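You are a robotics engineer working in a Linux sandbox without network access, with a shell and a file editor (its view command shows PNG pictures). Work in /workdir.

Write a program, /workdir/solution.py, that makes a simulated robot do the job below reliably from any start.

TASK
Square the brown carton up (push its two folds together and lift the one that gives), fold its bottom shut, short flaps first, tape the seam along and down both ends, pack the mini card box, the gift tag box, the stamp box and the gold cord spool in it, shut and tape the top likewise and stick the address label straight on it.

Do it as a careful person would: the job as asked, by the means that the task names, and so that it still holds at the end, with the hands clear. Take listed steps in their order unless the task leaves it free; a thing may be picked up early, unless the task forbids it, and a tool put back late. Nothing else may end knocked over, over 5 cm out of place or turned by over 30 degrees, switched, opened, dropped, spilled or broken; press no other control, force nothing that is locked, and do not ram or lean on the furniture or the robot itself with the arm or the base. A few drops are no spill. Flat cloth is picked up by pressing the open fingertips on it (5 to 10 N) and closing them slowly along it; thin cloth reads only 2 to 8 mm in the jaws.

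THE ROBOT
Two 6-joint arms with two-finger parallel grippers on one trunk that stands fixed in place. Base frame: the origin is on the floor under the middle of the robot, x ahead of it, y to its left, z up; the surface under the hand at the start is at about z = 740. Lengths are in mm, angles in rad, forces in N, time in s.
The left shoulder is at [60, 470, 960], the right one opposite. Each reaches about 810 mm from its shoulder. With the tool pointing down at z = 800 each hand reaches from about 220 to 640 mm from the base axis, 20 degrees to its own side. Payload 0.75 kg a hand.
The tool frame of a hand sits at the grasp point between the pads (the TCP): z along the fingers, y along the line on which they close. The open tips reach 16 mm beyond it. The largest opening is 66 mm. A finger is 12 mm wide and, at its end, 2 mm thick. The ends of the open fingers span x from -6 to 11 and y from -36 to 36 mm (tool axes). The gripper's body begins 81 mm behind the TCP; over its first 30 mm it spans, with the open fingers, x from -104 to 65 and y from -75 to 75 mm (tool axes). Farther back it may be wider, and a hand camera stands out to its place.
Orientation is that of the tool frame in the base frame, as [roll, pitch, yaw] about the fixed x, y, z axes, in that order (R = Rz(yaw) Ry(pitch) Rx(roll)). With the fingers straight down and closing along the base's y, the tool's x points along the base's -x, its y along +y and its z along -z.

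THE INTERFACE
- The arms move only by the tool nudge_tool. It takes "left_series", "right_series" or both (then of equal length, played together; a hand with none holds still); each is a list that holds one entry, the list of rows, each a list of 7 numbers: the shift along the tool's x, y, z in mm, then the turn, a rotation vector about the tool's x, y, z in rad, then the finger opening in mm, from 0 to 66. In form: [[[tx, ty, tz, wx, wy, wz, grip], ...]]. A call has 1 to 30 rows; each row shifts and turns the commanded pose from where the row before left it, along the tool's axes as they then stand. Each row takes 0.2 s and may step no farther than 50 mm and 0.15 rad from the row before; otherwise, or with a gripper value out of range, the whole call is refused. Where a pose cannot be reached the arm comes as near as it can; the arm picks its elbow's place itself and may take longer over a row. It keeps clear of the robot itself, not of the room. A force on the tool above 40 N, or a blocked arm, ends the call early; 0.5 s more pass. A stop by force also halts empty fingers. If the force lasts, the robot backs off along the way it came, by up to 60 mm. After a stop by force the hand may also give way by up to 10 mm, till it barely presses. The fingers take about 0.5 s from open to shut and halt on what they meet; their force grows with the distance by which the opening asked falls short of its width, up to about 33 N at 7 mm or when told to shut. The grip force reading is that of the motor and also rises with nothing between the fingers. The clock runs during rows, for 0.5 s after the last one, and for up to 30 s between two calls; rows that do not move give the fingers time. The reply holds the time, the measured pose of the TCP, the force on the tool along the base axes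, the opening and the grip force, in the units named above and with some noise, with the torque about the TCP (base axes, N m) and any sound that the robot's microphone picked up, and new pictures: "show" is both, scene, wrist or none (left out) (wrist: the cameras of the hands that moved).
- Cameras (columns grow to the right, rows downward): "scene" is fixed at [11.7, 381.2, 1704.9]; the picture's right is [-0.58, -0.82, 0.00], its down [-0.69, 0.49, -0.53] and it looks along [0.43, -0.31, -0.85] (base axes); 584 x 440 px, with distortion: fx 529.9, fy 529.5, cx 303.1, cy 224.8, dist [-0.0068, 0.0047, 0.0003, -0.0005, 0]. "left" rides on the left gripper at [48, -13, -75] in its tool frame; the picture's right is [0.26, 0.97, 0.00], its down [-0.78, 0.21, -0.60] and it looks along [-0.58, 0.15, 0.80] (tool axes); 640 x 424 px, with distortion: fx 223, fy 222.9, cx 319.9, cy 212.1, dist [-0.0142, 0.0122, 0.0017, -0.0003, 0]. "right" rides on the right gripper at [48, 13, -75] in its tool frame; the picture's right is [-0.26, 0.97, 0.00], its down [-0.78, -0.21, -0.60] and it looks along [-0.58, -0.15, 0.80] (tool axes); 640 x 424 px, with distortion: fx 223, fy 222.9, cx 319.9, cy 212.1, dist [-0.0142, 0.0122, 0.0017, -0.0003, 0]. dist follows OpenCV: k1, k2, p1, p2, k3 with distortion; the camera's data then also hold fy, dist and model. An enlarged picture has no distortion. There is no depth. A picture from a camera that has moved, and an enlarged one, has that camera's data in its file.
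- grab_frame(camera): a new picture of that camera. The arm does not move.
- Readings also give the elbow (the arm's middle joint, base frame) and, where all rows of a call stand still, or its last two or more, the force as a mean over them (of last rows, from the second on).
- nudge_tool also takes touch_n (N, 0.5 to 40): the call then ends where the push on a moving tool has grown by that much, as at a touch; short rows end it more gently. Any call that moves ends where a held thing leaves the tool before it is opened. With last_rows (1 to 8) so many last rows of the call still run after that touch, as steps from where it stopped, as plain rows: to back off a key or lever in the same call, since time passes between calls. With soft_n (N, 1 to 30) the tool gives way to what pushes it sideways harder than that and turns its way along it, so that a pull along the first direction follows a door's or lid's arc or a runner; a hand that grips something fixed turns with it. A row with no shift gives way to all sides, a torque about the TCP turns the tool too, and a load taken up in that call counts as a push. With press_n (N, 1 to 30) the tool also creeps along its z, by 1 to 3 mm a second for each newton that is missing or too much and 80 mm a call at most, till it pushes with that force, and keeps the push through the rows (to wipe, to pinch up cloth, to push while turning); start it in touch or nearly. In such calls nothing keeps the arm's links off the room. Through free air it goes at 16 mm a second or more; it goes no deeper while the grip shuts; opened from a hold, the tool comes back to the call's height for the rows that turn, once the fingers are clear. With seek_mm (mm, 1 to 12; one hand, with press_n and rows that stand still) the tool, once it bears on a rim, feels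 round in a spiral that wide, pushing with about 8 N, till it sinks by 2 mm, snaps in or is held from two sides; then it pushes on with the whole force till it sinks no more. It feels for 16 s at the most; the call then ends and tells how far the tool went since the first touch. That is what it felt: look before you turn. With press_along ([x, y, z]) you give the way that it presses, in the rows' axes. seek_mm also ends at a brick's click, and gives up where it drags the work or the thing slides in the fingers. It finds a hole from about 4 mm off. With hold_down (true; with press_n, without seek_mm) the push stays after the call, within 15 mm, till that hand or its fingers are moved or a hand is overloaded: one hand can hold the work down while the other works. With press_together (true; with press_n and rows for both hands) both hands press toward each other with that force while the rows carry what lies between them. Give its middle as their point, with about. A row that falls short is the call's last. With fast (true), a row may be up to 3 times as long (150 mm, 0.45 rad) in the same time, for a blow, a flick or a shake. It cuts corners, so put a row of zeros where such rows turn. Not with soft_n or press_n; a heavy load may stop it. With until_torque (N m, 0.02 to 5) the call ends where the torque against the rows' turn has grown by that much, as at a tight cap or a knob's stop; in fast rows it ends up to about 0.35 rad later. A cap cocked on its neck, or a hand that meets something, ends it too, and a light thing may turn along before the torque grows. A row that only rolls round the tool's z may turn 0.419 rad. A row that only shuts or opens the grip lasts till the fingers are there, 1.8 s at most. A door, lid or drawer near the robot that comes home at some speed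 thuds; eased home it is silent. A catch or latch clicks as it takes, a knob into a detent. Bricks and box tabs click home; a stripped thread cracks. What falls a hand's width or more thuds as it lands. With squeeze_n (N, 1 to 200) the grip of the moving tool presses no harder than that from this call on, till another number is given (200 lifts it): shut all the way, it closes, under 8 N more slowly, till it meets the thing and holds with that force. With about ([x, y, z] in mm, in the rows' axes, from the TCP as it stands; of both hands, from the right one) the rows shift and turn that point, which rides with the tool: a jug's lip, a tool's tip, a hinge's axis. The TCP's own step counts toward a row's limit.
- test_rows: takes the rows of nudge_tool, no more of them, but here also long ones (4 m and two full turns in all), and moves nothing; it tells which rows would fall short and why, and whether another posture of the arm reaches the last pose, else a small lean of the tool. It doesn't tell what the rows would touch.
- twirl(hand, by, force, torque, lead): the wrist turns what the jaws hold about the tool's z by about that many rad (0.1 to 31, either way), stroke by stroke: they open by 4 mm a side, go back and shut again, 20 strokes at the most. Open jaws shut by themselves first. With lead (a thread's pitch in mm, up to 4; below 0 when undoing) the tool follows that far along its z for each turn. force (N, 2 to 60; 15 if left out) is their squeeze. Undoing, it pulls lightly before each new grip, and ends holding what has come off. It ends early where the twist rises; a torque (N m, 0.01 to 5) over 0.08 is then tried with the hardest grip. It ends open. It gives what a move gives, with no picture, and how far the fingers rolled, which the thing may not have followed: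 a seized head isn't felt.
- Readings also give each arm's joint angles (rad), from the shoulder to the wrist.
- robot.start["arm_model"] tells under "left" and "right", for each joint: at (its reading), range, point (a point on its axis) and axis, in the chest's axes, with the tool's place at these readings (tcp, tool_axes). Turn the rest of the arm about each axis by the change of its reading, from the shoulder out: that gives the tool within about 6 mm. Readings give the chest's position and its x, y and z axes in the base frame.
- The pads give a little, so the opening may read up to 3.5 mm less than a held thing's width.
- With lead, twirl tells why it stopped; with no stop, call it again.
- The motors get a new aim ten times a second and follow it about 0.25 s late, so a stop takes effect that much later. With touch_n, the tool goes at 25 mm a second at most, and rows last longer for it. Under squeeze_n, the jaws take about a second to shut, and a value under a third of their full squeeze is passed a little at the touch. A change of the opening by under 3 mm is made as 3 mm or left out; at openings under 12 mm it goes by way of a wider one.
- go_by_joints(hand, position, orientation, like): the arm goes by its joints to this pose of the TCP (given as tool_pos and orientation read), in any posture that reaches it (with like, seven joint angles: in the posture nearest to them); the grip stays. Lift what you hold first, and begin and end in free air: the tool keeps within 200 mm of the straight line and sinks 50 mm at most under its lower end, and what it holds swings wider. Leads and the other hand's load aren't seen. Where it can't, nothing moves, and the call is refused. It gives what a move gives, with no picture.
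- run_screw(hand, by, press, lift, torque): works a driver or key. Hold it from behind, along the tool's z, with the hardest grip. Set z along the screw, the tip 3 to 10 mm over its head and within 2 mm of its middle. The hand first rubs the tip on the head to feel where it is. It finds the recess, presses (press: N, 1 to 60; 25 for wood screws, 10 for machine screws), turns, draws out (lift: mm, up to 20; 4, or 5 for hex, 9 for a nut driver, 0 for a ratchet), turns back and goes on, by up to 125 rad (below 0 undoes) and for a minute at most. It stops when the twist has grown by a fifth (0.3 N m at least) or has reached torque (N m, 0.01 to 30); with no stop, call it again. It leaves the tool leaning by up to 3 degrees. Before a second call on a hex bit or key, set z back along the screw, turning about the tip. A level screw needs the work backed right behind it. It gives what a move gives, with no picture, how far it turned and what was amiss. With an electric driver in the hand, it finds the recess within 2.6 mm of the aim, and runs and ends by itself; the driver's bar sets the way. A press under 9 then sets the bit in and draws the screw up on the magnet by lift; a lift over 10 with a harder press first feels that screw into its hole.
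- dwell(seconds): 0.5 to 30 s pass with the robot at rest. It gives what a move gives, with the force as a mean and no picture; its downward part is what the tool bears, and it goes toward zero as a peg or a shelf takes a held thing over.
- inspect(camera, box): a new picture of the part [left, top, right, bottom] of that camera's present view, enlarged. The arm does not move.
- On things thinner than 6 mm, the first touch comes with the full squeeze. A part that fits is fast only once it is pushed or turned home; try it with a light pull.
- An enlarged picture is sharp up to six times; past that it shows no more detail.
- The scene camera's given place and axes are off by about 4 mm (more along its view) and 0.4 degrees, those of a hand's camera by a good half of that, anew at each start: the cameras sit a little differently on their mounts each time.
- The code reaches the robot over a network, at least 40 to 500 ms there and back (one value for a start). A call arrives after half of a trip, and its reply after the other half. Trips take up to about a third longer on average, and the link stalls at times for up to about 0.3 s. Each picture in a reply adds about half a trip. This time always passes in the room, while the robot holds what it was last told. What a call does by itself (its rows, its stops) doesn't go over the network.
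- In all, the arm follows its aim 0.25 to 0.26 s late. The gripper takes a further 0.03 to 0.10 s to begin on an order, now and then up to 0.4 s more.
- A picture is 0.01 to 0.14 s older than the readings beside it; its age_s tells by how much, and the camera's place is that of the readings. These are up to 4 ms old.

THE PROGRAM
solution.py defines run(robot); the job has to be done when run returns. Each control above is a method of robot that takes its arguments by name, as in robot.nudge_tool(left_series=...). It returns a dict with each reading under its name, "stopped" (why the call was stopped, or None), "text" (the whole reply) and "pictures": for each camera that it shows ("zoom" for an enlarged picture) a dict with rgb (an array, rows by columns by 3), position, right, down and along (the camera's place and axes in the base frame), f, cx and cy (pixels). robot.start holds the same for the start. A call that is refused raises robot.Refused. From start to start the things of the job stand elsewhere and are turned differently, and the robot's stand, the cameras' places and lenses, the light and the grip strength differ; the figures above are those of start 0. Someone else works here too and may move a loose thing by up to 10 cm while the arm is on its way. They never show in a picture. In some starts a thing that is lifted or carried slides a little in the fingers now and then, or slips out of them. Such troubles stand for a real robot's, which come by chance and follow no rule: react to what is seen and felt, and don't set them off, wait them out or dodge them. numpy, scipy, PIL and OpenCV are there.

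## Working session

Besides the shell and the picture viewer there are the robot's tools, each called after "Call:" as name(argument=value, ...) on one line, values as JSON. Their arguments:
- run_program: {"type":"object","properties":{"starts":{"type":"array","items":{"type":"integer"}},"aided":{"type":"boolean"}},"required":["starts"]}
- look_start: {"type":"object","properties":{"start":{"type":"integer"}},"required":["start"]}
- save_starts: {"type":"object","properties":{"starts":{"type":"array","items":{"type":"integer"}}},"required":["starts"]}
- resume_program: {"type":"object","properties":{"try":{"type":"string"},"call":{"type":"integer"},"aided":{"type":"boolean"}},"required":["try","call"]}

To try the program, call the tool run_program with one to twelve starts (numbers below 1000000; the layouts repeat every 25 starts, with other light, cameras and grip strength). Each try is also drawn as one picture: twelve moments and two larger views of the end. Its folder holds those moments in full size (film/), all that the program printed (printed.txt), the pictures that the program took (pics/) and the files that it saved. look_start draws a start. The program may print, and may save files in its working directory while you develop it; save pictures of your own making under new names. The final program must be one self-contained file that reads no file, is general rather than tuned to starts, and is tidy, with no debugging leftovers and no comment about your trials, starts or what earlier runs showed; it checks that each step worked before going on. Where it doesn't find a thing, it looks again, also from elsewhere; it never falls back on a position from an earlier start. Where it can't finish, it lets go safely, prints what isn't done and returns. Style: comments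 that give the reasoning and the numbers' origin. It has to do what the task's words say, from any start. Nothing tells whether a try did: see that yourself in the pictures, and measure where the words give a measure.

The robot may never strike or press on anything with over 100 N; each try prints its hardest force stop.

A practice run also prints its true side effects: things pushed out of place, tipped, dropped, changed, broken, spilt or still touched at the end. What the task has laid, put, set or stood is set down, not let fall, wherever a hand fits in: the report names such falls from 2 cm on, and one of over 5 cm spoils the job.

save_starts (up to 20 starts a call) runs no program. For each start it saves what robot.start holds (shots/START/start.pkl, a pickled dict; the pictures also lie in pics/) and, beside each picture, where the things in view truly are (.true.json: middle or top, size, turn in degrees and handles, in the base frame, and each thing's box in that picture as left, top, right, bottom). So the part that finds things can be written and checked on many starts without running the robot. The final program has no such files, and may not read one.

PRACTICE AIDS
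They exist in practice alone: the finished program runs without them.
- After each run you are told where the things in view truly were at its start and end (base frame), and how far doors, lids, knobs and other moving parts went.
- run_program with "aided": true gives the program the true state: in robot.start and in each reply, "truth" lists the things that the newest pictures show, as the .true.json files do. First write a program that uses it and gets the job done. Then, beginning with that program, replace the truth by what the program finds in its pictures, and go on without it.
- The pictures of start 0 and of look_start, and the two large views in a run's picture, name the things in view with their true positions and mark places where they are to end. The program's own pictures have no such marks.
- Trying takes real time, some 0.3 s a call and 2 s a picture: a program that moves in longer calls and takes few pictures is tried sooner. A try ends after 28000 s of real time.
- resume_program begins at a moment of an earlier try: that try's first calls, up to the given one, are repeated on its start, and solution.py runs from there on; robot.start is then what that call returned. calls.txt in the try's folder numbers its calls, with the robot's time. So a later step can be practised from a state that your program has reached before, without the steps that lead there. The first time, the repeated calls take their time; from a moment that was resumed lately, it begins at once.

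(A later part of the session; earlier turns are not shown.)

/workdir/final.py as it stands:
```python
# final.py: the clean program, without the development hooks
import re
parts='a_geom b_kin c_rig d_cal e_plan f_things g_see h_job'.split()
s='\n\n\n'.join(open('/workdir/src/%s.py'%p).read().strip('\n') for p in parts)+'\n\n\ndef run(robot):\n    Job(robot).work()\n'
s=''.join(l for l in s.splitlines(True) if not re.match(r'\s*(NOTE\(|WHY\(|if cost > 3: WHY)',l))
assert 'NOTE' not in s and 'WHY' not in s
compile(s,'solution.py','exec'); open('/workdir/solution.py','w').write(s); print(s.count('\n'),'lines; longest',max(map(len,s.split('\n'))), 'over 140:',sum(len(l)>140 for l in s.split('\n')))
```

View /workdir/runs/103_start219/film.png

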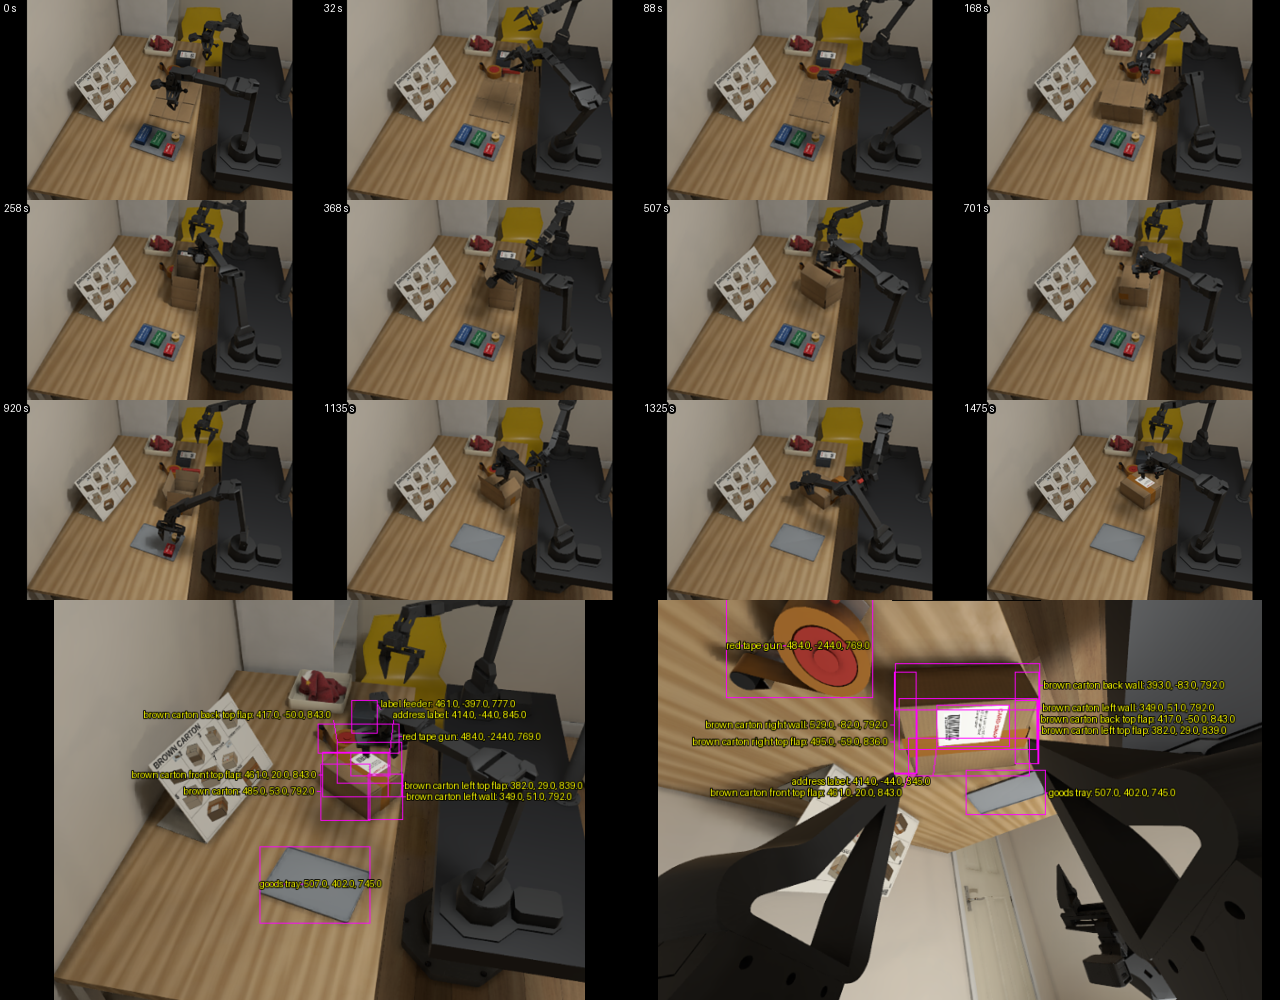

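```bash
cd /workdir && rm -rf src_103 && cp -r src src_103 && python3 final.py && cat src/a_geom.py src/b_kin.py src/c_rig.py
```

```text
2544 lines; longest 167 over 140: 33
"""Erect a carton, tape its bottom, pack four goods in it, shut and tape its top, and label it.

The arms are soft and their readings are off by degrees, so they are first calibrated against the cameras. From then
on a model of the carton, fitted to the edges in the pictures, tells after each step what it needs next:

    square up - stand up - flare the long flaps - crease the short, then the long flaps - tape -
    roll over - stand up - flare - pack - crease - tape - label

Every grip and push is chosen from many candidates, as the one that keeps the arms clear of their stops, of each other
and of the things around. Lengths are in mm, forces in N, and angles in rad unless they are said to be in degrees.
"""
import copy
from collections import Counter, namedtuple
from itertools import product

import cv2
import numpy as np
from scipy.optimize import least_squares
from scipy.spatial.distance import cdist
from scipy.spatial.transform import Rotation

# ---------------------------------------------------------------------------
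# Geometry. A pose is a 4 x 4 matrix, in the base frame unless said otherwise.
# ---------------------------------------------------------------------------
X, Y, Z = np.eye(3)
HERE = np.eye(4)
DEG = np.pi / 180
HANDS = ("left", "right")
CAMERAS = HANDS + ("scene",)


class Trouble(Exception):
    """A step that could not be done."""


def opposite(hand):
    return HANDS[hand == "left"]


def unit(v):
    v = np.asarray(v, float)
    return v / np.linalg.norm(v)


def rot(v):
    """Matrix of a rotation vector."""
    return cv2.Rodrigues(np.asarray(v, float).reshape(3, 1))[0]


def rotvec(R):
    return Rotation.from_matrix(R).as_rotvec()


def pose(p=(0, 0, 0), R=None):
    T = np.eye(4)
    T[:3, 3] = p
    if R is not None:
        T[:3, :3] = R
    return T


def inv(T):
    return pose(-T[:3, :3].T @ T[:3, 3], T[:3, :3].T)


def at(T, P):
    """Points given in the frame T, in the frame that T is given in."""
    return np.asarray(P, float) @ T[:3, :3].T + T[:3, 3]


def shifted(T, d):
    return pose(d) @ T


def turn_about(point, v):
    R = rot(v)
    return pose(np.asarray(point, float) - R @ point, R)


def axes(z, x=None, y=None):
    """Rotation with this z axis and with x (or y) as near as can be to the given way."""
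    z = unit(z)
    if x is not None:
        x = unit(np.asarray(x, float) - z * (z @ x))
        return np.column_stack([x, np.cross(z, x), z])
    y = unit(np.asarray(y, float) - z * (z @ y))
    return np.column_stack([np.cross(y, z), y, z])


def blend(A, B, s):
    R = A[:3, :3] @ rot(s * rotvec(A[:3, :3].T @ B[:3, :3]))
    return pose(A[:3, 3] + s * (B[:3, 3] - A[:3, 3]), R)


def gap(A, B):
    """Distance and angle between two poses."""
    return np.linalg.norm(A[:3, 3] - B[:3, 3]), np.linalg.norm(rotvec(A[:3, :3].T @ B[:3, :3]))


def wrap(a):
    return (a + np.pi) % (2 * np.pi) - np.pi


def heading(v):
    return np.arctan2(v[1], v[0])


def level(angle):
    return np.array([np.cos(angle), np.sin(angle), 0.0])


def rx(a):
    c, s = np.cos(a), np.sin(a)
    return np.array([[1, 0, 0], [0, c, -s], [0, s, c]])


def ry(a):
    c, s = np.cos(a), np.sin(a)
    return np.array([[c, 0, s], [0, 1, 0], [-s, 0, c]])


def rz(a):
    c, s = np.cos(a), np.sin(a)
    return np.array([[c, -s, 0], [s, c, 0], [0, 0, 1]])


class Chain:
    """One arm: waist, shoulder, elbow and a wrist whose three axes meet in a point.

    Its angles are those of the readings without the unused third one; waist, forearm roll and
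    tool roll are signed so that the same formulas serve both arms.
    """

    def __init__(self, model, chest):
        used = [0, 1, 3, 4, 5, 6]
        point = np.array(model["point"])[used] + chest
        self.side = 1 if point[0][1] > 0 else -1
        self.sign = np.array([-self.side, 1, 1, -self.side, 1, -self.side])
        self.limit = np.sort(np.array(model["range"])[used] * self.sign[:, None], axis=1)
        self.shoulder = point[1]
        upper = point[2] - point[1]
        self.upper = np.linalg.norm(upper)
        self.fore = np.linalg.norm(point[4] - point[2])
        self.hand = np.linalg.norm(np.array(model["tcp"]) + chest - point[4])
        q = self.angles(model["at"])
        self.crook = np.arctan2(upper @ level(q[0]), upper[2]) - q[1]

    def angles(self, reading):
        return np.array(reading)[[0, 1, 3, 4, 5, 6]] * self.sign

    def reading(self, q):
        return np.insert(q * self.sign, 2, 0.0).tolist()

    def links(self, q):
        """Elbow, wrist, the six joint axes and the tool's pose."""
        R0 = rz(q[0])
        elbow = self.shoulder + self.upper * (R0 @ ry(q[1] + self.crook)[:, 2])
        R2 = R0 @ ry(q[1] + q[2])
        wrist = elbow + self.fore * R2[:, 2]
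        R4 = R2 @ rz(q[3]) @ ry(q[4])
        R = R4 @ rz(q[5])
        joint_axes = np.array([Z, R0[:, 1], R0[:, 1], R2[:, 2], R4[:, 1], R[:, 2]])
        return elbow, wrist, joint_axes, pose(wrist + self.hand * R[:, 2], R)

    def forward(self, q):
        return self.links(q)[3]

    def jacobian(self, q):
        elbow, wrist, a, T = self.links(q)
        arms = T[:3, 3] - np.array([self.shoulder, self.shoulder, elbow, wrist, wrist, wrist])
        return np.vstack([np.cross(a, arms).T, a.T])

    def inverse(self, T, near=None, flip=None):
        """Angles for a tool pose (elbow up); a pose out of reach gives the stretched arm.

        Of the two wrist postures it takes the one nearer to `near`, or the one named by `flip`.
        """
        w = T[:3, 3] - self.hand * T[:3, 2] - self.shoulder
        waist = np.arctan2(w[1], w[0])
        d = np.linalg.norm(w)
        bend = np.arccos(np.clip((d * d - self.upper ** 2 - self.fore ** 2) / (2 * self.upper * self.fore), -1, 1))
        lean = np.arctan2(np.hypot(w[0], w[1]), w[2]) - np.arctan2(
            self.fore * np.sin(bend), self.upper + self.fore * np.cos(bend))
        M = (rz(waist) @ ry(lean + bend)).T @ T[:3, :3]
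        found = []
        for s in ((1, -1) if flip is None else (-1,) if flip else (1,)):
            q = np.array([waist, lean - self.crook, bend + self.crook, np.arctan2(s * M[1, 2], s * M[0, 2]),
                          s * np.arccos(np.clip(M[2, 2], -1, 1)), np.arctan2(s * M[2, 1], -s * M[2, 0])])
            if near is not None:
                q[[3, 5]] = near[[3, 5]] + wrap(q[[3, 5]] - near[[3, 5]])
            found.append(q)
        return found[0] if near is None else min(found, key=lambda q: np.abs(q - near).sum())

    def weight(self, q, load=None):
        """Torque of gravity about each joint (N m); load is (kg, point in the tool frame)."""
        elbow, wrist, a, T = self.links(q)
        s = self.shoulder
        # Masses (kg) of an arm of this build, each with the last joint that carries it.
        parts = [(0.8, s + 0.7 * (elbow - s), 1), (0.8, elbow + 0.35 * (wrist - elbow), 2),
                 (0.3, elbow + 0.85 * (wrist - elbow), 3), (0.4, wrist + 45 * T[:3, 2], 4),
                 (0.7, wrist + 115 * T[:3, 2] - 10 * T[:3, 0], 5)]
        if load is not None:
            parts.append((load[0], at(T, load[1]), 5))
        pivots = np.array([s, s, elbow, wrist, wrist, wrist])
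        torque = np.zeros(6)
        for mass, centre, last in parts:
            d = centre - pivots[:last + 1]
            torque[:last + 1] += 9.81e-3 * mass * (d[:, 0] * a[:last + 1, 1] - d[:, 1] * a[:last + 1, 0])
        return torque

    def room(self, q):
        """How far (rad) the angles are from the nearest joint stop or from the stretched arm."""
        return min((q - self.limit[:, 0]).min(), (self.limit[:, 1] - q).min(), q[2] - self.crook - 0.05)


# ---------------------------------------------------------------------------
# Pictures and motion.
# ---------------------------------------------------------------------------
TABLE = 740.0           # the table's height, the time of a row and the widest opening, as the robot's manual gives them
ROW_S = 0.2
OPEN = 66.0
JOINT_SPEED = 1.2       # rad/s in straight moves; a nearly straight wrist would else whip round
# Fitted to commanded and read joint angles: how far the soft joints give under the arm's own weight and yield to other
# torque (rad per N m), and by how much their friction leaves them behind the command.
JOINT_GIVE = np.array([0.13, 0.13, 0.12, 0.9, 0.7, 2.0]) * DEG
JOINT_YIELD = np.array([0.75, 0.28, 0.25, 0.9, 0.7, 2.5]) * DEG
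JOINT_DRAG = np.array([0.27, 0.6, 0.48, 0.12, 0.13, 0.28]) * DEG


def camera_pose(picture):
    u, _, vt = np.linalg.svd(np.column_stack([picture["right"], picture["down"], picture["along"]]))
    return pose(picture["position"], u @ vt)


class View:
    """A picture without distortion, the pose of its camera (x right, y down, z along) and its arm's joint readings."""

    def __init__(self, picture, T, name, read_q=None):
        self.T, self.name, self.read_q = T, name, read_q
        self.f, self.centre = float(picture["f"]), np.array([picture["cx"], picture["cy"]]) - 0.5   # counted from pixel middles
        self.rgb = np.ascontiguousarray(picture["rgb"])
        if picture.get("dist") is not None:
            K = np.array([[self.f, 0, self.centre[0]], [0, picture["fy"], self.centre[1]], [0, 0, 1]])
            even = K.copy()
            even[1, 1] = self.f
            maps = cv2.initUndistortRectifyMap(K, np.array(picture["dist"], float), None, even, self.rgb.shape[1::-1], cv2.CV_32FC1)
            self.rgb = cv2.remap(self.rgb, *maps, cv2.INTER_CUBIC, borderMode=cv2.BORDER_REPLICATE)
        self.size = np.array(self.rgb.shape[1::-1])

    @property
    def eye(self):
        return self.T[:3, 3]

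    def project(self, P):
        Q = (np.asarray(P, float) - self.eye) @ self.T[:3, :3]
        return self.f * Q[..., :2] / np.maximum(Q[..., 2:], 1.0) + self.centre

    def rays(self, uv):
        xy = (np.asarray(uv, float) - self.centre) / self.f
        d = np.concatenate([xy, np.ones_like(xy[..., :1])], -1) @ self.T[:3, :3].T
        return d / np.linalg.norm(d, axis=-1, keepdims=True)

    def hit(self, uv, height):
        """Where the rays of these pixels cross a level plane."""
        d = self.rays(uv)
        return self.eye + d * ((height - self.eye[2]) / np.minimum(d[..., 2:], -1e-3))

    def holds(self, uv, margin=2):
        return ((uv >= margin) & (uv <= self.size - 1 - margin)).all(-1)


def sample(image, uv):
    """Values of an image at pixel places of any array shape."""
    flat = np.clip(uv, -9, 9999).astype(np.float32).reshape(-1, 2)
    n = len(flat)
    grid = np.concatenate([flat, np.zeros((512 - n % 512, 2), np.float32)]).reshape(-1, 512, 2)
    values = cv2.remap(image, grid, None, cv2.INTER_LINEAR)
    return values.reshape(-1, *image.shape[2:])[:n].reshape(uv.shape[:-1] + image.shape[2:])


class Arm:
    """What is known of one arm. `aim` is where the tool should truly be, `command` what the robot holds."""

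    def __init__(self, name, start):
        self.name = name
        self.stated = Chain(start["arm_model"][name], np.array(start["chest position"]))
        self.chain = copy.copy(self.stated)     # with the shoulder where it truly is
        self.offset = np.zeros(6)       # true minus read joint angles, from the calibration
        self.mount = np.eye(4)          # the camera's true pose in its stated pose
        self.load = None                # mass (kg) and middle (tool frame) of what the hand holds
        self.carried = None             # balls that cover it
        self.grip = OPEN
        self.read(start)
        self.resume()

    def read(self, reply):
        key = self.name + "_"
        self.read_pose = pose(reply[key + "tool_pos"], Rotation.from_euler("xyz", reply[key + "orientation"]).as_matrix())
        self.read_q = self.chain.angles(reply[key + "joint angles"])
        self.force = np.array(reply[key + "ft_force"])
        self.width = reply[key + "gripper_width"]

    def resume(self):
        """Go on from where the arm stands, as the robot does after a stop."""
        self.aim_q = self.q
        self.command = self.read_pose
        self.drag = np.zeros(6)
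        self.bias = np.zeros(6)

    @property
    def q(self):
        return self.read_q + self.offset

    @property
    def now(self):
        return self.chain.forward(self.q)

    @property
    def aim(self):
        return self.chain.forward(self.aim_q)

    @property
    def flipped(self):
        """Whether the wrist is bent backward."""
        return self.aim_q[4] < 0

    def solve(self, T):
        """Angles for a tool pose, with the wrist bent the way that it is now."""
        return self.chain.inverse(T, flip=self.flipped)

    def order(self, q):
        """The pose to command so that the joints truly come to q, in spite of sag and friction."""
        self.drag = np.clip(self.drag + 4 * (q - self.aim_q), -JOINT_DRAG, JOINT_DRAG)
        self.bias = self.bias * np.exp(-np.abs(q - self.aim_q).max())
        self.aim_q = q
        own = self.chain.weight(q)
        sag = JOINT_GIVE * own + JOINT_YIELD * (self.chain.weight(q, self.load) - own)
        return self.stated.forward(q - self.offset - sag + self.drag + self.bias)

    def pressing(self, T, force, point=(0, 0, 16)):
        """The aim that leaves the tool at T while this point of it pushes with the force (N, base frame)."""
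        q = self.solve(T)
        torque = self.chain.jacobian(q).T @ np.r_[force, np.cross(T[:3, :3] @ point, force)] / 1000
        return self.chain.forward(q + JOINT_YIELD * torque)

    def row(self, q):
        """The next row toward these angles, kept just within the limits of 50 mm and 0.15 rad."""
        step = inv(self.command) @ self.order(q)
        shift, turn = step[:3, 3], rotvec(step[:3, :3])
        cut = min(1.0, 49.0 / (np.linalg.norm(shift) + 1e-9), 0.147 / (np.linalg.norm(turn) + 1e-9))
        shift, turn = np.round(shift * cut, 1), np.round(turn * cut, 3)
        self.command = self.command @ pose(shift, rot(turn))
        return shift.tolist() + turn.tolist() + [float(self.grip)]


class Rig:
    """The robot, moved and seen in true coordinates."""

    def __init__(self, robot):
        self.robot = robot
        self.arms = {h: Arm(h, robot.start) for h in HANDS}
        self.left, self.right = self.arms["left"], self.arms["right"]
        self.lenses = {c: {k: v for k, v in p.items() if k != "rgb"} | {"size": p["rgb"].shape[1::-1]}
                       for c, p in robot.start["pictures"].items()}
        self.scene_pose = camera_pose(self.lenses["scene"])
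        self.heard = ""
        for h, arm in self.arms.items():
            arm.camera = inv(arm.read_pose) @ camera_pose(self.lenses[h])

    def call(self, control, **arguments):
        try:
            reply = getattr(self.robot, control)(**arguments)
        except self.robot.Refused as refusal:
            raise Trouble("the robot refused: %s" % refusal)
        for h, arm in self.arms.items():
            if h + "_tool_pos" in reply:
                arm.read(reply)
        self.heard += " ".join(line for line in reply["text"].split("\n") if "heard:" in line)
        return reply

    def camera(self, name):
        if name == "scene":
            return self.scene_pose
        arm = self.arms[name]
        return arm.now @ arm.camera @ arm.mount

    def look(self, name, points=None, margin=1.15):
        """A picture; with points, enlarged (6 times at most) so that it just shows them."""
        T, lens = self.camera(name), self.lenses[name]
        origin = T, name, self.arms[name].read_q if name in HANDS else None
        if points is not None:
            Q = at(inv(T), points).reshape(-1, 3)
            uv = lens["f"] * Q[:, :2] / np.maximum(Q[:, 2:], 1.0) + [lens["cx"], lens["cy"]]
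            size = np.array(lens["size"], float)
            low, high = np.clip(uv.min(0), 0, size), np.clip(uv.max(0), 0, size)
            half = size / 2 * np.clip(((high - low) / size).max() * margin, 1 / 6, 1)
            if half[0] < 0.45 * size[0]:
                middle = np.clip((low + high) / 2, half, size - half)
                box = np.round(np.r_[middle - half, middle + half]).astype(int).tolist()
                return View(self.call("inspect", camera=name, box=box)["pictures"]["zoom"], *origin)
        return View(self.call("grab_frame", camera=name)["pictures"][name], *origin)

    def play(self, joints, **options):
        """Run the arms through these true joint angles, one row each. Tells whether all rows ran."""
        count = len(next(iter(joints.values())))
        for first in range(0, count, 30):
            series = {h + "_series": [[self.arms[h].row(q) for q in qs[first:first + 30]]] for h, qs in joints.items()}
            reply = self.call("nudge_tool", **series, **options)
            if reply["stopped"] or "out of reach" in reply["text"]:
                print("A move ended early: %s." % (reply["stopped"] or "out of reach"))
                self.anchor()
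                return False
        return True

    def move(self, speed=150.0, spin=0.6, rest=0, squeeze=None, **paths):
        """Straight moves through the given poses; both hands pass their poses at the same moments."""
        paths = {h: [self.arms[h].aim] + (list(p) if isinstance(p, list) else [p]) for h, p in paths.items()}
        legs = max(len(p) for p in paths.values())
        paths = {h: p + p[-1:] * (legs - len(p)) for h, p in paths.items()}
        steps = np.array([[(*gap(a, b), np.abs(wrap(self.arms[h].solve(a) - self.arms[h].solve(b))).max()) for a, b in zip(p, p[1:])]
                          for h, p in paths.items()]).max(0)
        clock = np.r_[0, np.cumsum(np.maximum((steps / [speed, spin, JOINT_SPEED]).max(1), 1e-3))]
        # Every corner of a long leg gets a row of its own; short legs are run through.
        marks = [0.0]
        for a, b in zip(clock, clock[1:]):
            if b - marks[-1] > 0.6 * ROW_S or b == clock[-1]:
                marks += np.linspace(marks[-1], b, int(np.ceil((b - marks[-1]) / ROW_S - 0.05)) + 1 or 2)[1:].tolist() or [b]
        joints = {}
        for h, path in paths.items():
            chain, q, joints[h] = self.arms[h].chain, self.arms[h].aim_q, []
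            for t in marks[1:] + marks[-1:] * rest:
                k = min(np.searchsorted(clock, t - 1e-9) - 1, legs - 2)
                q = chain.inverse(blend(path[k], path[k + 1], (t - clock[k]) / (clock[k + 1] - clock[k])), q)
                joints[h].append(q)
        return self.play(joints, **({} if squeeze is None else {"squeeze_n": squeeze}))

    def rows_of(self, rest=0, pace=0.45, **ways):
        """Postures, one a row, that take the arms through these true joint angles and end together."""
        joints = {}
        for h, way in ways.items():
            arm, joints[h] = self.arms[h], []
            for a, b in zip([arm.aim_q] + way, way):
                poses = [arm.chain.forward(k) for k in np.linspace(a, b, 9)]
                far, turn = np.array([gap(*pair) for pair in zip(poses, poses[1:])]).max(0) * 8
                count = max(np.abs(b - a).max() / (2 * pace * ROW_S), far / (100 * pace), turn / (0.3 * pace))
                joints[h] += list(np.linspace(a, b, int(count) + 3)[1:])
        count = max(len(qs) for qs in joints.values()) + 1 + rest
        return {h: qs + qs[-1:] * (count - len(qs)) for h, qs in joints.items()}

    def jump(self, hand, q):
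        """Let the robot plan the way to these true joint angles; this may change the wrist posture."""
        arm = self.arms[hand]
        arm.bias = np.zeros(6)
        T = arm.order(q)
        try:
            reply = self.call("go_by_joints", hand=hand, position=T[:3, 3].tolist(), like=arm.chain.reading(q - arm.offset),
                              orientation=Rotation.from_matrix(T[:3, :3]).as_euler("xyz").tolist())
        except Trouble as refusal:
            reply = {"stopped": str(refusal)}
        if reply["stopped"]:
            print("A move ended early: %s." % reply["stopped"])
            arm.resume()
            return False
        arm.command = T
        arm.aim_q = arm.chain.inverse(arm.aim, arm.q)
        return True

    def anchor(self, rise=0.0):
        """Rows count from the commanded pose, which the readings do not tell and a stop changes. A move to a given pose fixes it."""
        for arm in self.arms.values():
            arm.resume()
        for h, arm in self.arms.items():
            self.jump(h, arm.q - [0, rise, 0, 0, 0, 0])

    def settle(self, *hands, tolerance=1.2, tries=3):
        """In free air, trim the commands till the tools stand at their aims."""
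        for _ in range(tries):
            late = [self.arms[h] for h in hands if gap(self.arms[h].now, self.arms[h].aim) @ np.array([1, 100]) > tolerance + 0.5]
            if not late:
                return
            for arm in late:
                error = arm.aim_q - arm.q
                error[np.abs(error) < 0.0012] = 0
                arm.bias = arm.bias + 0.8 * error
                arm.drag = np.where(error == 0, arm.drag, np.sign(error) * JOINT_DRAG)
            self.play({arm.name: [arm.aim_q] * 3 for arm in late})

    def fingers(self, squeeze=None, rows=4, **widths):
        for h, width in widths.items():
            self.arms[h].grip = width
        self.play({h: [self.arms[h].aim_q] * rows for h in widths}, **({} if squeeze is None else {"squeeze_n": squeeze}))
```

```bash
cd /workdir && cat src/d_cal.py src/e_plan.py
```

```text
# ---------------------------------------------------------------------------
# Calibration. The joint readings are off by constant angles, and the trunk and every camera sit a little off their
# stated places. The leaflet is rich in corners and stands still, so all cameras look at it, the hands from six
# postures each, and the errors are those that make all rays to the same corner meet. The flat carton serves as a
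# second target, which ties the arms to the table's height.
# ---------------------------------------------------------------------------
LEAFLET_MIDDLE_Z = TABLE + 130      # it leans back about 25 degrees behind the work place
LEAFLET_LEAN = 25 * DEG
# Camera place, row of the picture that sees the leaflet (degrees below its middle) and roll of the view,
# for the left hand; the right one mirrors them. They spread all six joint angles widely.
SURVEY = [((320, 450, 1150), -30, -80), ((250, 430, 1240), 10, -70), ((280, 130, 1070), -30, -10),
          ((420, 210, 1240), -30, 10), ((300, 260, 1190), -30, 70), ((410, 370, 1190), -30, 100)]


def gaze(arm, eye, target, row, roll):
    """Tool pose that puts its camera at `eye` and sees `target` at the given row angle, clear of the fingers."""
    seen = arm.camera[:3, :3] @ unit([-0.03 * arm.chain.side, np.tan(row), 1])
    R = axes(np.asarray(target, float) - eye, x=-Z) @ rz(roll) @ axes(seen, x=X).T
    return pose(eye - R @ arm.camera[:3, 3], R)


def find_leaflet(view):
    """Middle of the dark print on white that stands behind the work place."""
    rgb = view.rgb.astype(np.float32)
    grey = rgb.mean(-1)
    paper = cv2.morphologyEx(rgb, cv2.MORPH_CLOSE, np.ones((5, 5)))
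    white = (paper[..., 2] > 0.68 * paper[..., 0]) & (paper.mean(-1) > np.median(grey))
    rows, columns = np.nonzero(white & (grey < 0.85 * paper.mean(-1)))
    P = view.hit(np.c_[columns, rows], LEAFLET_MIDDLE_Z)
    P = P[(P[:, 0] > 600) & (P[:, 0] < 1050) & (np.abs(P[:, 1]) < 400)]
    if len(P) < 30:
        return np.array([800.0, 0.0, LEAFLET_MIDDLE_Z])
    return np.median(P, 0)


def leaflet_tracks(views, middle):
    """The same leaflet corners in many views: rows of corner number, view number and pixel."""
    u, v = np.meshgrid(np.arange(-330, 330, 0.8), np.arange(-260, 260, 0.8))
    plane = middle - u[..., None] * Y - v[..., None] * np.array([np.sin(LEAFLET_LEAN), 0, np.cos(LEAFLET_LEAN)])
    sift = cv2.SIFT_create(2500, contrastThreshold=0.02)
    maps, flats, keys = [], [], []
    for view in views:
        # Drawn onto the leaflet's rough plane, all views look alike whatever their slant.
        maps.append(view.project(plane).astype(np.float32))
        grey = sample(cv2.cvtColor(view.rgb, cv2.COLOR_RGB2GRAY), maps[-1]).astype(np.float32)
        flats.append(np.clip(grey * 220 / max(np.percentile(grey, 97), 20), 0, 255).astype(np.uint8))
        mask = cv2.erode(view.holds(maps[-1]).astype(np.uint8), np.ones((9, 9))) * (cv2.blur(flats[-1], (21, 21)) > 60)
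        points, codes = sift.detectAndCompute(flats[-1], mask.astype(np.uint8))
        keys.append((np.array([p.pt for p in points], np.float32), codes))

    def link(a, b):
        if min(len(keys[a][0]), len(keys[b][0])) < 20:
            return None, []
        pairs = cv2.BFMatcher().knnMatch(keys[a][1], keys[b][1], k=2)
        i, j = np.array([(m.queryIdx, m.trainIdx) for m, n in pairs if m.distance < 0.8 * n.distance], int).reshape(-1, 2).T
        H, good = cv2.findHomography(keys[a][0][i], keys[b][0][j], cv2.RANSAC, 2.5) if len(i) > 12 else (None, None)
        return (H, keys[a][0][i[good.ravel() > 0]]) if H is not None and good.sum() >= 15 else (None, [])

    def detail(image):
        image = image.astype(np.float32)
        wide = cv2.GaussianBlur(image, (0, 0), 7)
        return np.clip(128 + 200 * (cv2.GaussianBlur(image, (0, 0), 1.0) - wide) / (wide + 25), 0, 255).astype(np.uint8)

    richest = np.argsort([-len(k[0]) * (view.name != "scene") for k, view in zip(keys, views)])[:3]
    links = max(([link(a, b) for b in range(len(views))] for a in richest),
                key=lambda found: sum(np.sqrt(len(p)) for _, p in found) - np.sqrt(max(len(p) for _, p in found)))
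    first = int(np.argmax([len(p) for _, p in links]))
    shared = np.concatenate([p for k, (_, p) in enumerate(links) if k != first and len(p)] or [np.zeros((0, 2))])
    if len(shared) < 60:
        raise Trouble("the cameras found too little in common to calibrate the arms")
    mask = np.zeros(u.shape, np.uint8)
    mask[tuple(shared[:, ::-1].astype(int).T)] = 1
    base = detail(flats[first])
    corners = cv2.goodFeaturesToTrack(base, 160, 0.02, 14, mask=cv2.dilate(mask, np.ones((17, 17))), blockSize=9)
    tracks = []
    for k, (H, _) in enumerate(links):
        if H is None:
            continue
        over = detail(cv2.warpPerspective(flats[k], H, u.shape[::-1], flags=cv2.INTER_LINEAR | cv2.WARP_INVERSE_MAP))
        moved, found, _ = cv2.calcOpticalFlowPyrLK(base, over, corners, None, winSize=(25, 25), maxLevel=1)
        places = sample(maps[k], cv2.perspectiveTransform(moved, H)[:, 0])
        for n, (a, b) in enumerate(zip(corners[:, 0], moved[:, 0])):
            patches = [cv2.getRectSubPix(image, (25, 25), tuple(map(float, p))) for image, p in ((base, a), (over, b))]
            if found[n] and np.linalg.norm(a - b) < 8 and cv2.matchTemplate(*patches, cv2.TM_CCOEFF_NORMED)[0, 0] > 0.8:
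                tracks.append((n, k, *places[n]))
    tracks = np.array(tracks)
    counts = np.bincount(tracks[:, 1].astype(int))[tracks[:, 1].astype(int)]
    tracks = tracks[counts > 0.35 * np.median(counts)]      # the leaflet repeats its drawings, so a few corners may match wrongly
    return tracks[np.bincount(tracks[:, 0].astype(int))[tracks[:, 0].astype(int)] >= 4]


def adjust(rig, views, tracks):
    """Bundle adjustment: sets joint offsets and camera mounts, and returns the corners and the rays' miss (mm).

    tracks has rows of corner number, view number, pixel, the ray's accuracy (mm) and the corner's height, if it is known.
    """
    _, first, corner = np.unique(tracks[:, 0], return_index=True, return_inverse=True)
    seen_in, accuracy = tracks[:, 1].astype(int), tracks[:, 4]
    heights, known = np.nan_to_num(tracks[first, 5]), np.isfinite(tracks[first, 5])
    local = np.zeros((len(corner), 3))
    for k, view in enumerate(views):
        local[seen_in == k] = view.rays(tracks[seen_in == k, 2:4]) @ view.T[:3, :3]
    stated = camera_pose(rig.lenses["scene"])
    # Expected size of each error: arms, scene camera, the trunk's height and turn, and a little for each single view,
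    # for the arm's flex. A view counts as much as some 20 corners, since its corners err together.
    one_arm = np.r_[np.array([1.5, 1.2, 1.2, 4, 3, 4]) * DEG, [2.0] * 3, [0.25 * DEG] * 3]
    spread = np.r_[one_arm, one_arm, 3, 3, 5, [0.4 * DEG] * 3, 4, 1 * DEG, np.tile([0.06 * DEG] * 3, len(views))]
    weight = np.sqrt(20 / np.maximum(np.bincount(seen_in), 20))[seen_in] / accuracy

    def misses(x):
        x = x * spread
        cameras, trunk = [], pose(x[30] * Z, rz(x[31]))
        for view, wobble in zip(views, x[32:].reshape(-1, 3)):
            if view.name == "scene":
                T = stated @ pose(x[24:27], rot(x[27:30]))
            else:
                arm, e = rig.arms[view.name], x[12 * HANDS.index(view.name):]
                T = trunk @ arm.stated.forward(view.read_q + e[:6]) @ arm.camera @ pose(e[6:9], rot(e[9:12] + wobble))
            cameras.append(T)
        cameras = np.array(cameras)[seen_in]
        d, eye = np.einsum("nij,nj->ni", cameras[:, :3, :3], local), cameras[:, :3, 3]
        across = np.eye(3) - d[:, :, None] * d[:, None, :]
        A, b = known[:, None, None] * np.outer(Z, Z), heights[:, None] * Z
        np.add.at(A, corner, across * trust[:, None, None])
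        np.add.at(b, corner, np.einsum("nij,nj->ni", across, eye) * trust[:, None])
        points = np.linalg.solve(A + 1e-9 * np.eye(3), b[..., None])[..., 0]
        return np.einsum("nij,nj->ni", across, points[corner] - eye), points

    def errors(x):
        miss, points = misses(x)
        return np.r_[(miss * (weight * np.sqrt(trust))[:, None]).ravel(), known * (points[:, 2] - heights) / accuracy[first], x]

    x, trust = np.zeros(len(spread)), np.ones(len(corner))
    for _ in range(4):
        x = least_squares(errors, x, method="lm", max_nfev=5 * len(x)).x
        miss = np.linalg.norm(misses(x)[0], axis=1)
        trust = 1 / (1 + (miss / accuracy / (2.5 * np.median(miss / accuracy))) ** 4)
    points = misses(x)[1]
    NOTE("adjusted", x[:32] @ x[:32], x[32:] @ x[32:], np.round(x[30:32] * [4, 1], 1))
    x = x * spread
    for k, h in enumerate(HANDS):
        arm, e = rig.arms[h], x[12 * k:]
        offset = e[:6] + [x[31], 0, 0, 0, 0, 0]
        arm.aim_q, arm.offset, arm.mount = arm.aim_q + offset - arm.offset, offset, pose(e[6:9], rot(e[9:12]))
        arm.chain.shoulder = rz(x[31]) @ arm.stated.shoulder + x[30] * Z
    rig.scene_pose = stated @ pose(x[24:27], rot(x[27:30]))
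    return points, np.median(miss)


def calibrate(rig):
    """Calibrate on the leaflet. Returns a box that covers it, the views and the tracks."""
    middle = find_leaflet(rig.look("scene"))
    outline = middle + np.array([[s * 65, t * 220, s * 140] for s in (-1, 1) for t in (-1, 1)])
    views = []
    rig.anchor(rise=0.05)
    for number, (eye, row, roll) in enumerate(SURVEY):
        goals = {}
        for h, arm in rig.arms.items():
            side = arm.chain.side
            T = gaze(arm, np.array(eye) * [1, side, 1], middle, row * DEG, side * roll * DEG)
            goals[h] = [arm.chain.inverse(T, flip=False)]
        rig.play(rig.rows_of(**goals))
        rig.call("dwell", seconds=0.6)      # a picture is older than its readings, so the arms must be at rest
        views += [rig.look(name, outline, margin=1.0) for name in (CAMERAS if number in (0, 2) else HANDS)]
    tracks = leaflet_tracks(views, middle)
    tracks = np.c_[tracks, np.tile([0.15, np.nan], (len(tracks), 1))]
    counts = np.bincount(tracks[:, 1].astype(int), minlength=len(views))
    points, miss = adjust(rig, views, tracks)
    NOTE("cal", counts, miss)
    for h in HANDS:
        if sum(n >= 15 for n, view in zip(counts, views) if view.name == h) < 4 or miss > 1.0:
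            raise Trouble("the %s arm could not be calibrated" % h)
    middle = np.median(points, 0)
    facing = axes(np.linalg.svd(points - middle, full_matrices=False)[2][2], y=Z)
    return box(pose(middle, facing), [-230, -170, -5], [230, 170, 5]), views, tracks

# ---------------------------------------------------------------------------
# Keeping clear. An arm is covered by balls, everything else by boxes (pose, half size).
# ---------------------------------------------------------------------------
TIP = 16.0      # the fingertips reach this far beyond the TCP


def tip_pose(point, R):
    """Tool pose that has the middle of its fingertips at this point."""
    return pose(np.asarray(point, float) - TIP * R[:, 2], R)


def box(T, low, high):
    """The box between two corners given in the frame T."""
    low, high = np.array(low, float), np.array(high, float)
    return T @ pose((low + high) / 2), np.abs(high - low) / 2


def cylinder(T, radius, low, high):
    """As box, round the z axis of T; its half size has only two numbers."""
    return T @ pose((low + high) / 2 * Z), np.array([radius, (high - low) / 2])


def placed(T, solids):
    return [(T @ F, half) for F, half in solids]


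def box_corners(boxes):
    signs = np.array([[i, j, k] for i in (-1, 1) for j in (-1, 1) for k in (-1, 1)])
    return np.concatenate([at(T, signs * half) for T, half in boxes])


def hand_balls(width, side):
    """Rows of x, y, z, radius (tool frame) and the clearance wanted, which is least near the fingertips."""
    balls = [(2, j * width / 2, TIP - 3, 6, -12) for j in (-1, 1)]      # the tips themselves are meant to touch
    for back in (9, 16, 25, 36, 50, 66, 82):
        # Seen in the hand cameras: a finger widens and thickens by 0.39 mm for each mm behind its tip.
        wide, thick = min(4 + 0.39 * back, 28), min(2 + 0.39 * back, 26)
        balls += [(i * (wide - thick / 2), j * (width + thick) / 2, TIP - back, thick / 2, 0.12 * (back - 9))
                  for i in (-1, 0, 1) for j in (-1, 1)]
    balls += [(x, y, -86, 14, 10) for x in (-8, 8) for y in (-62, -40, -14, 14, 40, 62)]               # rail
    balls += [(x, y, -78, 5, 10) for x in (-16, 16) for y in (-71, 71)]
    balls += [(56, -13 * side, -81, 15, 10), (35, -13 * side, -95, 14, 10)]                            # camera
    balls += [(x, y, z, 20, 10) for x in (-50, -74, -98) for y in (-9, 9) for z in (-108, -132)]       # bracket
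    balls += [(0, 0, -120, 28, 12), (0, 0, -160, 38, 12), (0, 0, -200, 44, 12)]                        # wrist
    return np.array(balls, float)


def arm_balls(arm, Q, width=None, laden=True):
    """Middles (postures x balls x 3), radii and wanted clearances of an arm and of what it carries."""
    chain, Q = arm.chain, np.atleast_2d(Q)
    hand = hand_balls(arm.grip if width is None else width, chain.side)
    if laden and arm.carried is not None:
        hand = np.vstack([hand, arm.carried])
    upper = Rotation.from_euler("ZY", np.c_[Q[:, 0], Q[:, 1] + chain.crook]).as_matrix()
    fore = Rotation.from_euler("ZY", np.c_[Q[:, 0], Q[:, 1] + Q[:, 2]]).as_matrix()
    R = fore @ Rotation.from_euler("ZYZ", Q[:, 3:]).as_matrix()
    elbow = chain.shoulder + chain.upper * upper[:, :, 2]
    wrist = elbow + chain.fore * fore[:, :, 2]
    share = np.linspace(0, 0.84, 6)[None, :, None]
    middles = np.concatenate([wrist[:, None] + (hand[:, :3] + chain.hand * Z) @ R.transpose(0, 2, 1),
                              elbow[:, None] + share * (wrist - elbow)[:, None]], 1)
    return middles, np.r_[hand[:, 3], [42.0] * 6], np.r_[hand[:, 4], [15.0] * 6]


class Obstacles:
    def __init__(self, boxes, other=None):
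        """other: the balls of the other arm, as arm_balls gives them for one posture."""
        self.frames = np.array([inv(T)[:3] for T, _ in boxes])
        self.halves = np.array([half for _, half in boxes])
        self.other = other

    def beside(self, other):
        both = copy.copy(self)
        both.other = other
        return both

    def distance(self, P):
        """From each point to the nearest obstacle; below zero inside one."""
        local = (P @ self.frames[:, :, :3].reshape(-1, 3).T).reshape(P.shape[:-1] + (-1, 3)) + self.frames[:, :, 3]
        beyond = np.abs(local) - self.halves
        d = (np.linalg.norm(np.maximum(beyond, 0), axis=-1) + np.minimum(beyond.max(-1), 0)).min(-1)
        if self.other is not None:
            middles, radii, _ = self.other
            apart = cdist(P.reshape(-1, 3), middles[0]) - radii - 12     # the robot keeps a margin to itself
            d = np.minimum(d, apart.min(-1).reshape(d.shape))
        return d

    def crowding(self, balls):
        """For each posture, by how much (mm) the arm comes nearer than it should."""
        middles, radii, wanted = balls
        return (radii + wanted - self.distance(middles)).max(-1)


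def leans(z, spread, step=10):
    """Directions up to `spread` degrees from z, each with a cost that is 1 at 30 degrees."""
    R = axes(z, x=[0.3, 0.1, 1])
    return [((tilt / 30) ** 2, R @ rz(a) @ ry(tilt * DEG) @ Z) for tilt in np.arange(0, spread + 1, step)
            for a in np.linspace(0, 2 * np.pi, max(1, round(360 * np.sin(tilt * DEG) / step)), endpoint=False)]


def stances(z, spread, closing=None, step=10):
    """Tool rotations that lean from z, with costs; they close as nearly as can be along `closing`, or any way."""
    if closing is not None:
        return [(cost, axes(d, y=s * np.asarray(closing))) for cost, d in leans(z, spread, step) for s in (1, -1)]
    return [(cost, axes(d, x=[0.3, 0.1, 1]) @ rz(a * DEG)) for cost, d in leans(z, spread, step) for a in range(0, 360, 30)]


def gripping(normal):
    """Tool rotations, with costs, in which the pads touch a face, and not just the slippery fingers: those that lean
    mainly about the line on which they close."""
    return [((lean / 30) ** 2 + abs(cant) / 10, axes(-normal, x=[0.3, 0.1, 1]) @ rz(a * DEG) @ rx(cant * DEG) @ ry(lean * DEG))
            for a in range(0, 360, 15) for lean in range(-30, 31, 10) for cant in (-5, 0, 5)]


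def strain(arm, q):
    """Cost of a posture near a joint stop, near the stretched arm or with the wrist straight."""
    chain = arm.chain
    room = min(chain.room(q), chain.room(q - arm.offset), abs(q[4]) - 8 * DEG) / DEG
    spare = (chain.upper + chain.fore) * (1 - np.cos((q[2] - chain.crook) / 2))       # mm of reach that are left
    return 100.0 if room < 4 or spare < 12 else max(0.0, 18 - room, (32 - spare) * 0.8) ** 2 / 150


def within_reach(arm, T, shift):
    """As much of this shift from the pose T as the arm can follow."""
    return shift * next((s for s in (1, 0.85, 0.7, 0.55, 0.4) if strain(arm, arm.solve(shifted(T, s * shift))) < 50), 0.2)


def choose(arm, options, path, scenes, width=None, limit=12.0, steady=True):
    """The best of the options (cost, choice): path(choice) gives tool poses, each to keep clear of its scene.

    Returns the cost and the choice; 3 mm of missing clearance cost as much as a lean of 30 degrees.
    """
    best, chosen, known = limit, None, {}

    def rate(k, T):
        key = (k, T.round(3).tobytes())      # many options share their first or their last pose
        if key not in known:
            q = arm.solve(T)
            cost = strain(arm, q)
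            if cost < best:
                scene = scenes if isinstance(scenes, Obstacles) else scenes[k]
                cost += max(0.0, scene.crowding(arm_balls(arm, q, width))[0]) / 3
            known[key] = cost, q
        return known[key]

    for cost, choice in sorted(options, key=lambda option: option[0]):
        if cost >= best:
            break
        poses, worst, Q = path(choice), 0.0, {}
        for k in [0, len(poses) - 1] + list(range(1, len(poses) - 1)):
            extra, Q[k] = rate(k, poses[k])
            worst = max(worst, extra)
            if cost + worst >= best:
                break
        else:
            steps = np.abs(np.diff([Q[k] for k in sorted(Q)], axis=0))
            cost += worst + 0.03 * np.abs(Q[0] - arm.aim_q).sum() + 0.1 * steps.sum() + 100 * (steady and (steps > 1.2).any())
            if cost < best:
                best, chosen = cost, choice
    return best, chosen


def choose_both(arms, tasks, scenes, width=None, limit=12.0):
    """As choose, for two arms that move together; tasks has options and path by hand. Each has first pick once."""
    best, chosen = 2 * limit, None
    for first, second in (HANDS, HANDS[::-1]):
        cost, choice = choose(arms[first], *tasks[first], scenes, width, min(limit, best))
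        if choice is None:
            break
        shared = [scene.beside(arm_balls(arms[first], arms[first].solve(T), width)) for scene, T in zip(scenes, tasks[first][1](choice))]
        more, other = choose(arms[second], *tasks[second], shared, width, min(limit, best - cost))
        if other is not None:
            best, chosen = cost + more, {first: choice, second: other}
    return best, chosen


def route(arm, goal, scene):
    """Postures through which the arm gets to the goal. Each of its balls keeps 15 mm more than wanted (20 mm at least),
    except near the ends, where it may be as close as it is there."""
    start = arm.aim_q
    ends, radii, wanted = arm_balls(arm, [start, goal])
    spare = scene.distance(ends) - radii - 2

    def free(a, b):
        middles = arm_balls(arm, np.linspace(a, b, int(np.abs(a - b).max() / 0.035) + 3))[0]
        needed = (spare + 0.06 * np.linalg.norm(middles[:, None] - ends, axis=-1)).min(1)
        return bool((scene.distance(middles) - radii >= np.minimum(np.maximum(wanted + 15, 20), needed)).all())

    def length(*postures):
        return sum(np.linalg.norm((a - b) * [1, 1, 1, 0.4, 0.4, 0.3]) for a, b in zip(postures, postures[1:]))

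    if free(start, goal):
        return [goal]
    dice = np.random.default_rng(0)
    for scatter in (0.25, 0.5):
        # Ways round lie mostly above the straight way, where shoulder and elbow are drawn up.
        stops = start + dice.uniform(-0.1, 1.1, (120, 1)) * (goal - start) + scatter * dice.normal([0, -0.7, -0.4, 0, 0, 0], 1, (120, 6))
        stops = sorted((q for q in stops if arm.chain.room(q) > 0.1 and q[4] * np.sign(goal[4]) > 0.25), key=lambda q: length(start, q, goal))
        outs, ins = [], []
        for q in stops:
            out, home = free(start, q), free(q, goal)
            if out and home:
                return [q, goal]
            outs += [q] * out
            ins += [q] * home
        for a, b in sorted(((a, b) for a in outs for b in ins), key=lambda pair: length(start, *pair, goal))[:60]:
            if free(a, b):
                return [a, b, goal]
    raise Trouble("the %s arm finds no free way" % arm.name)
```

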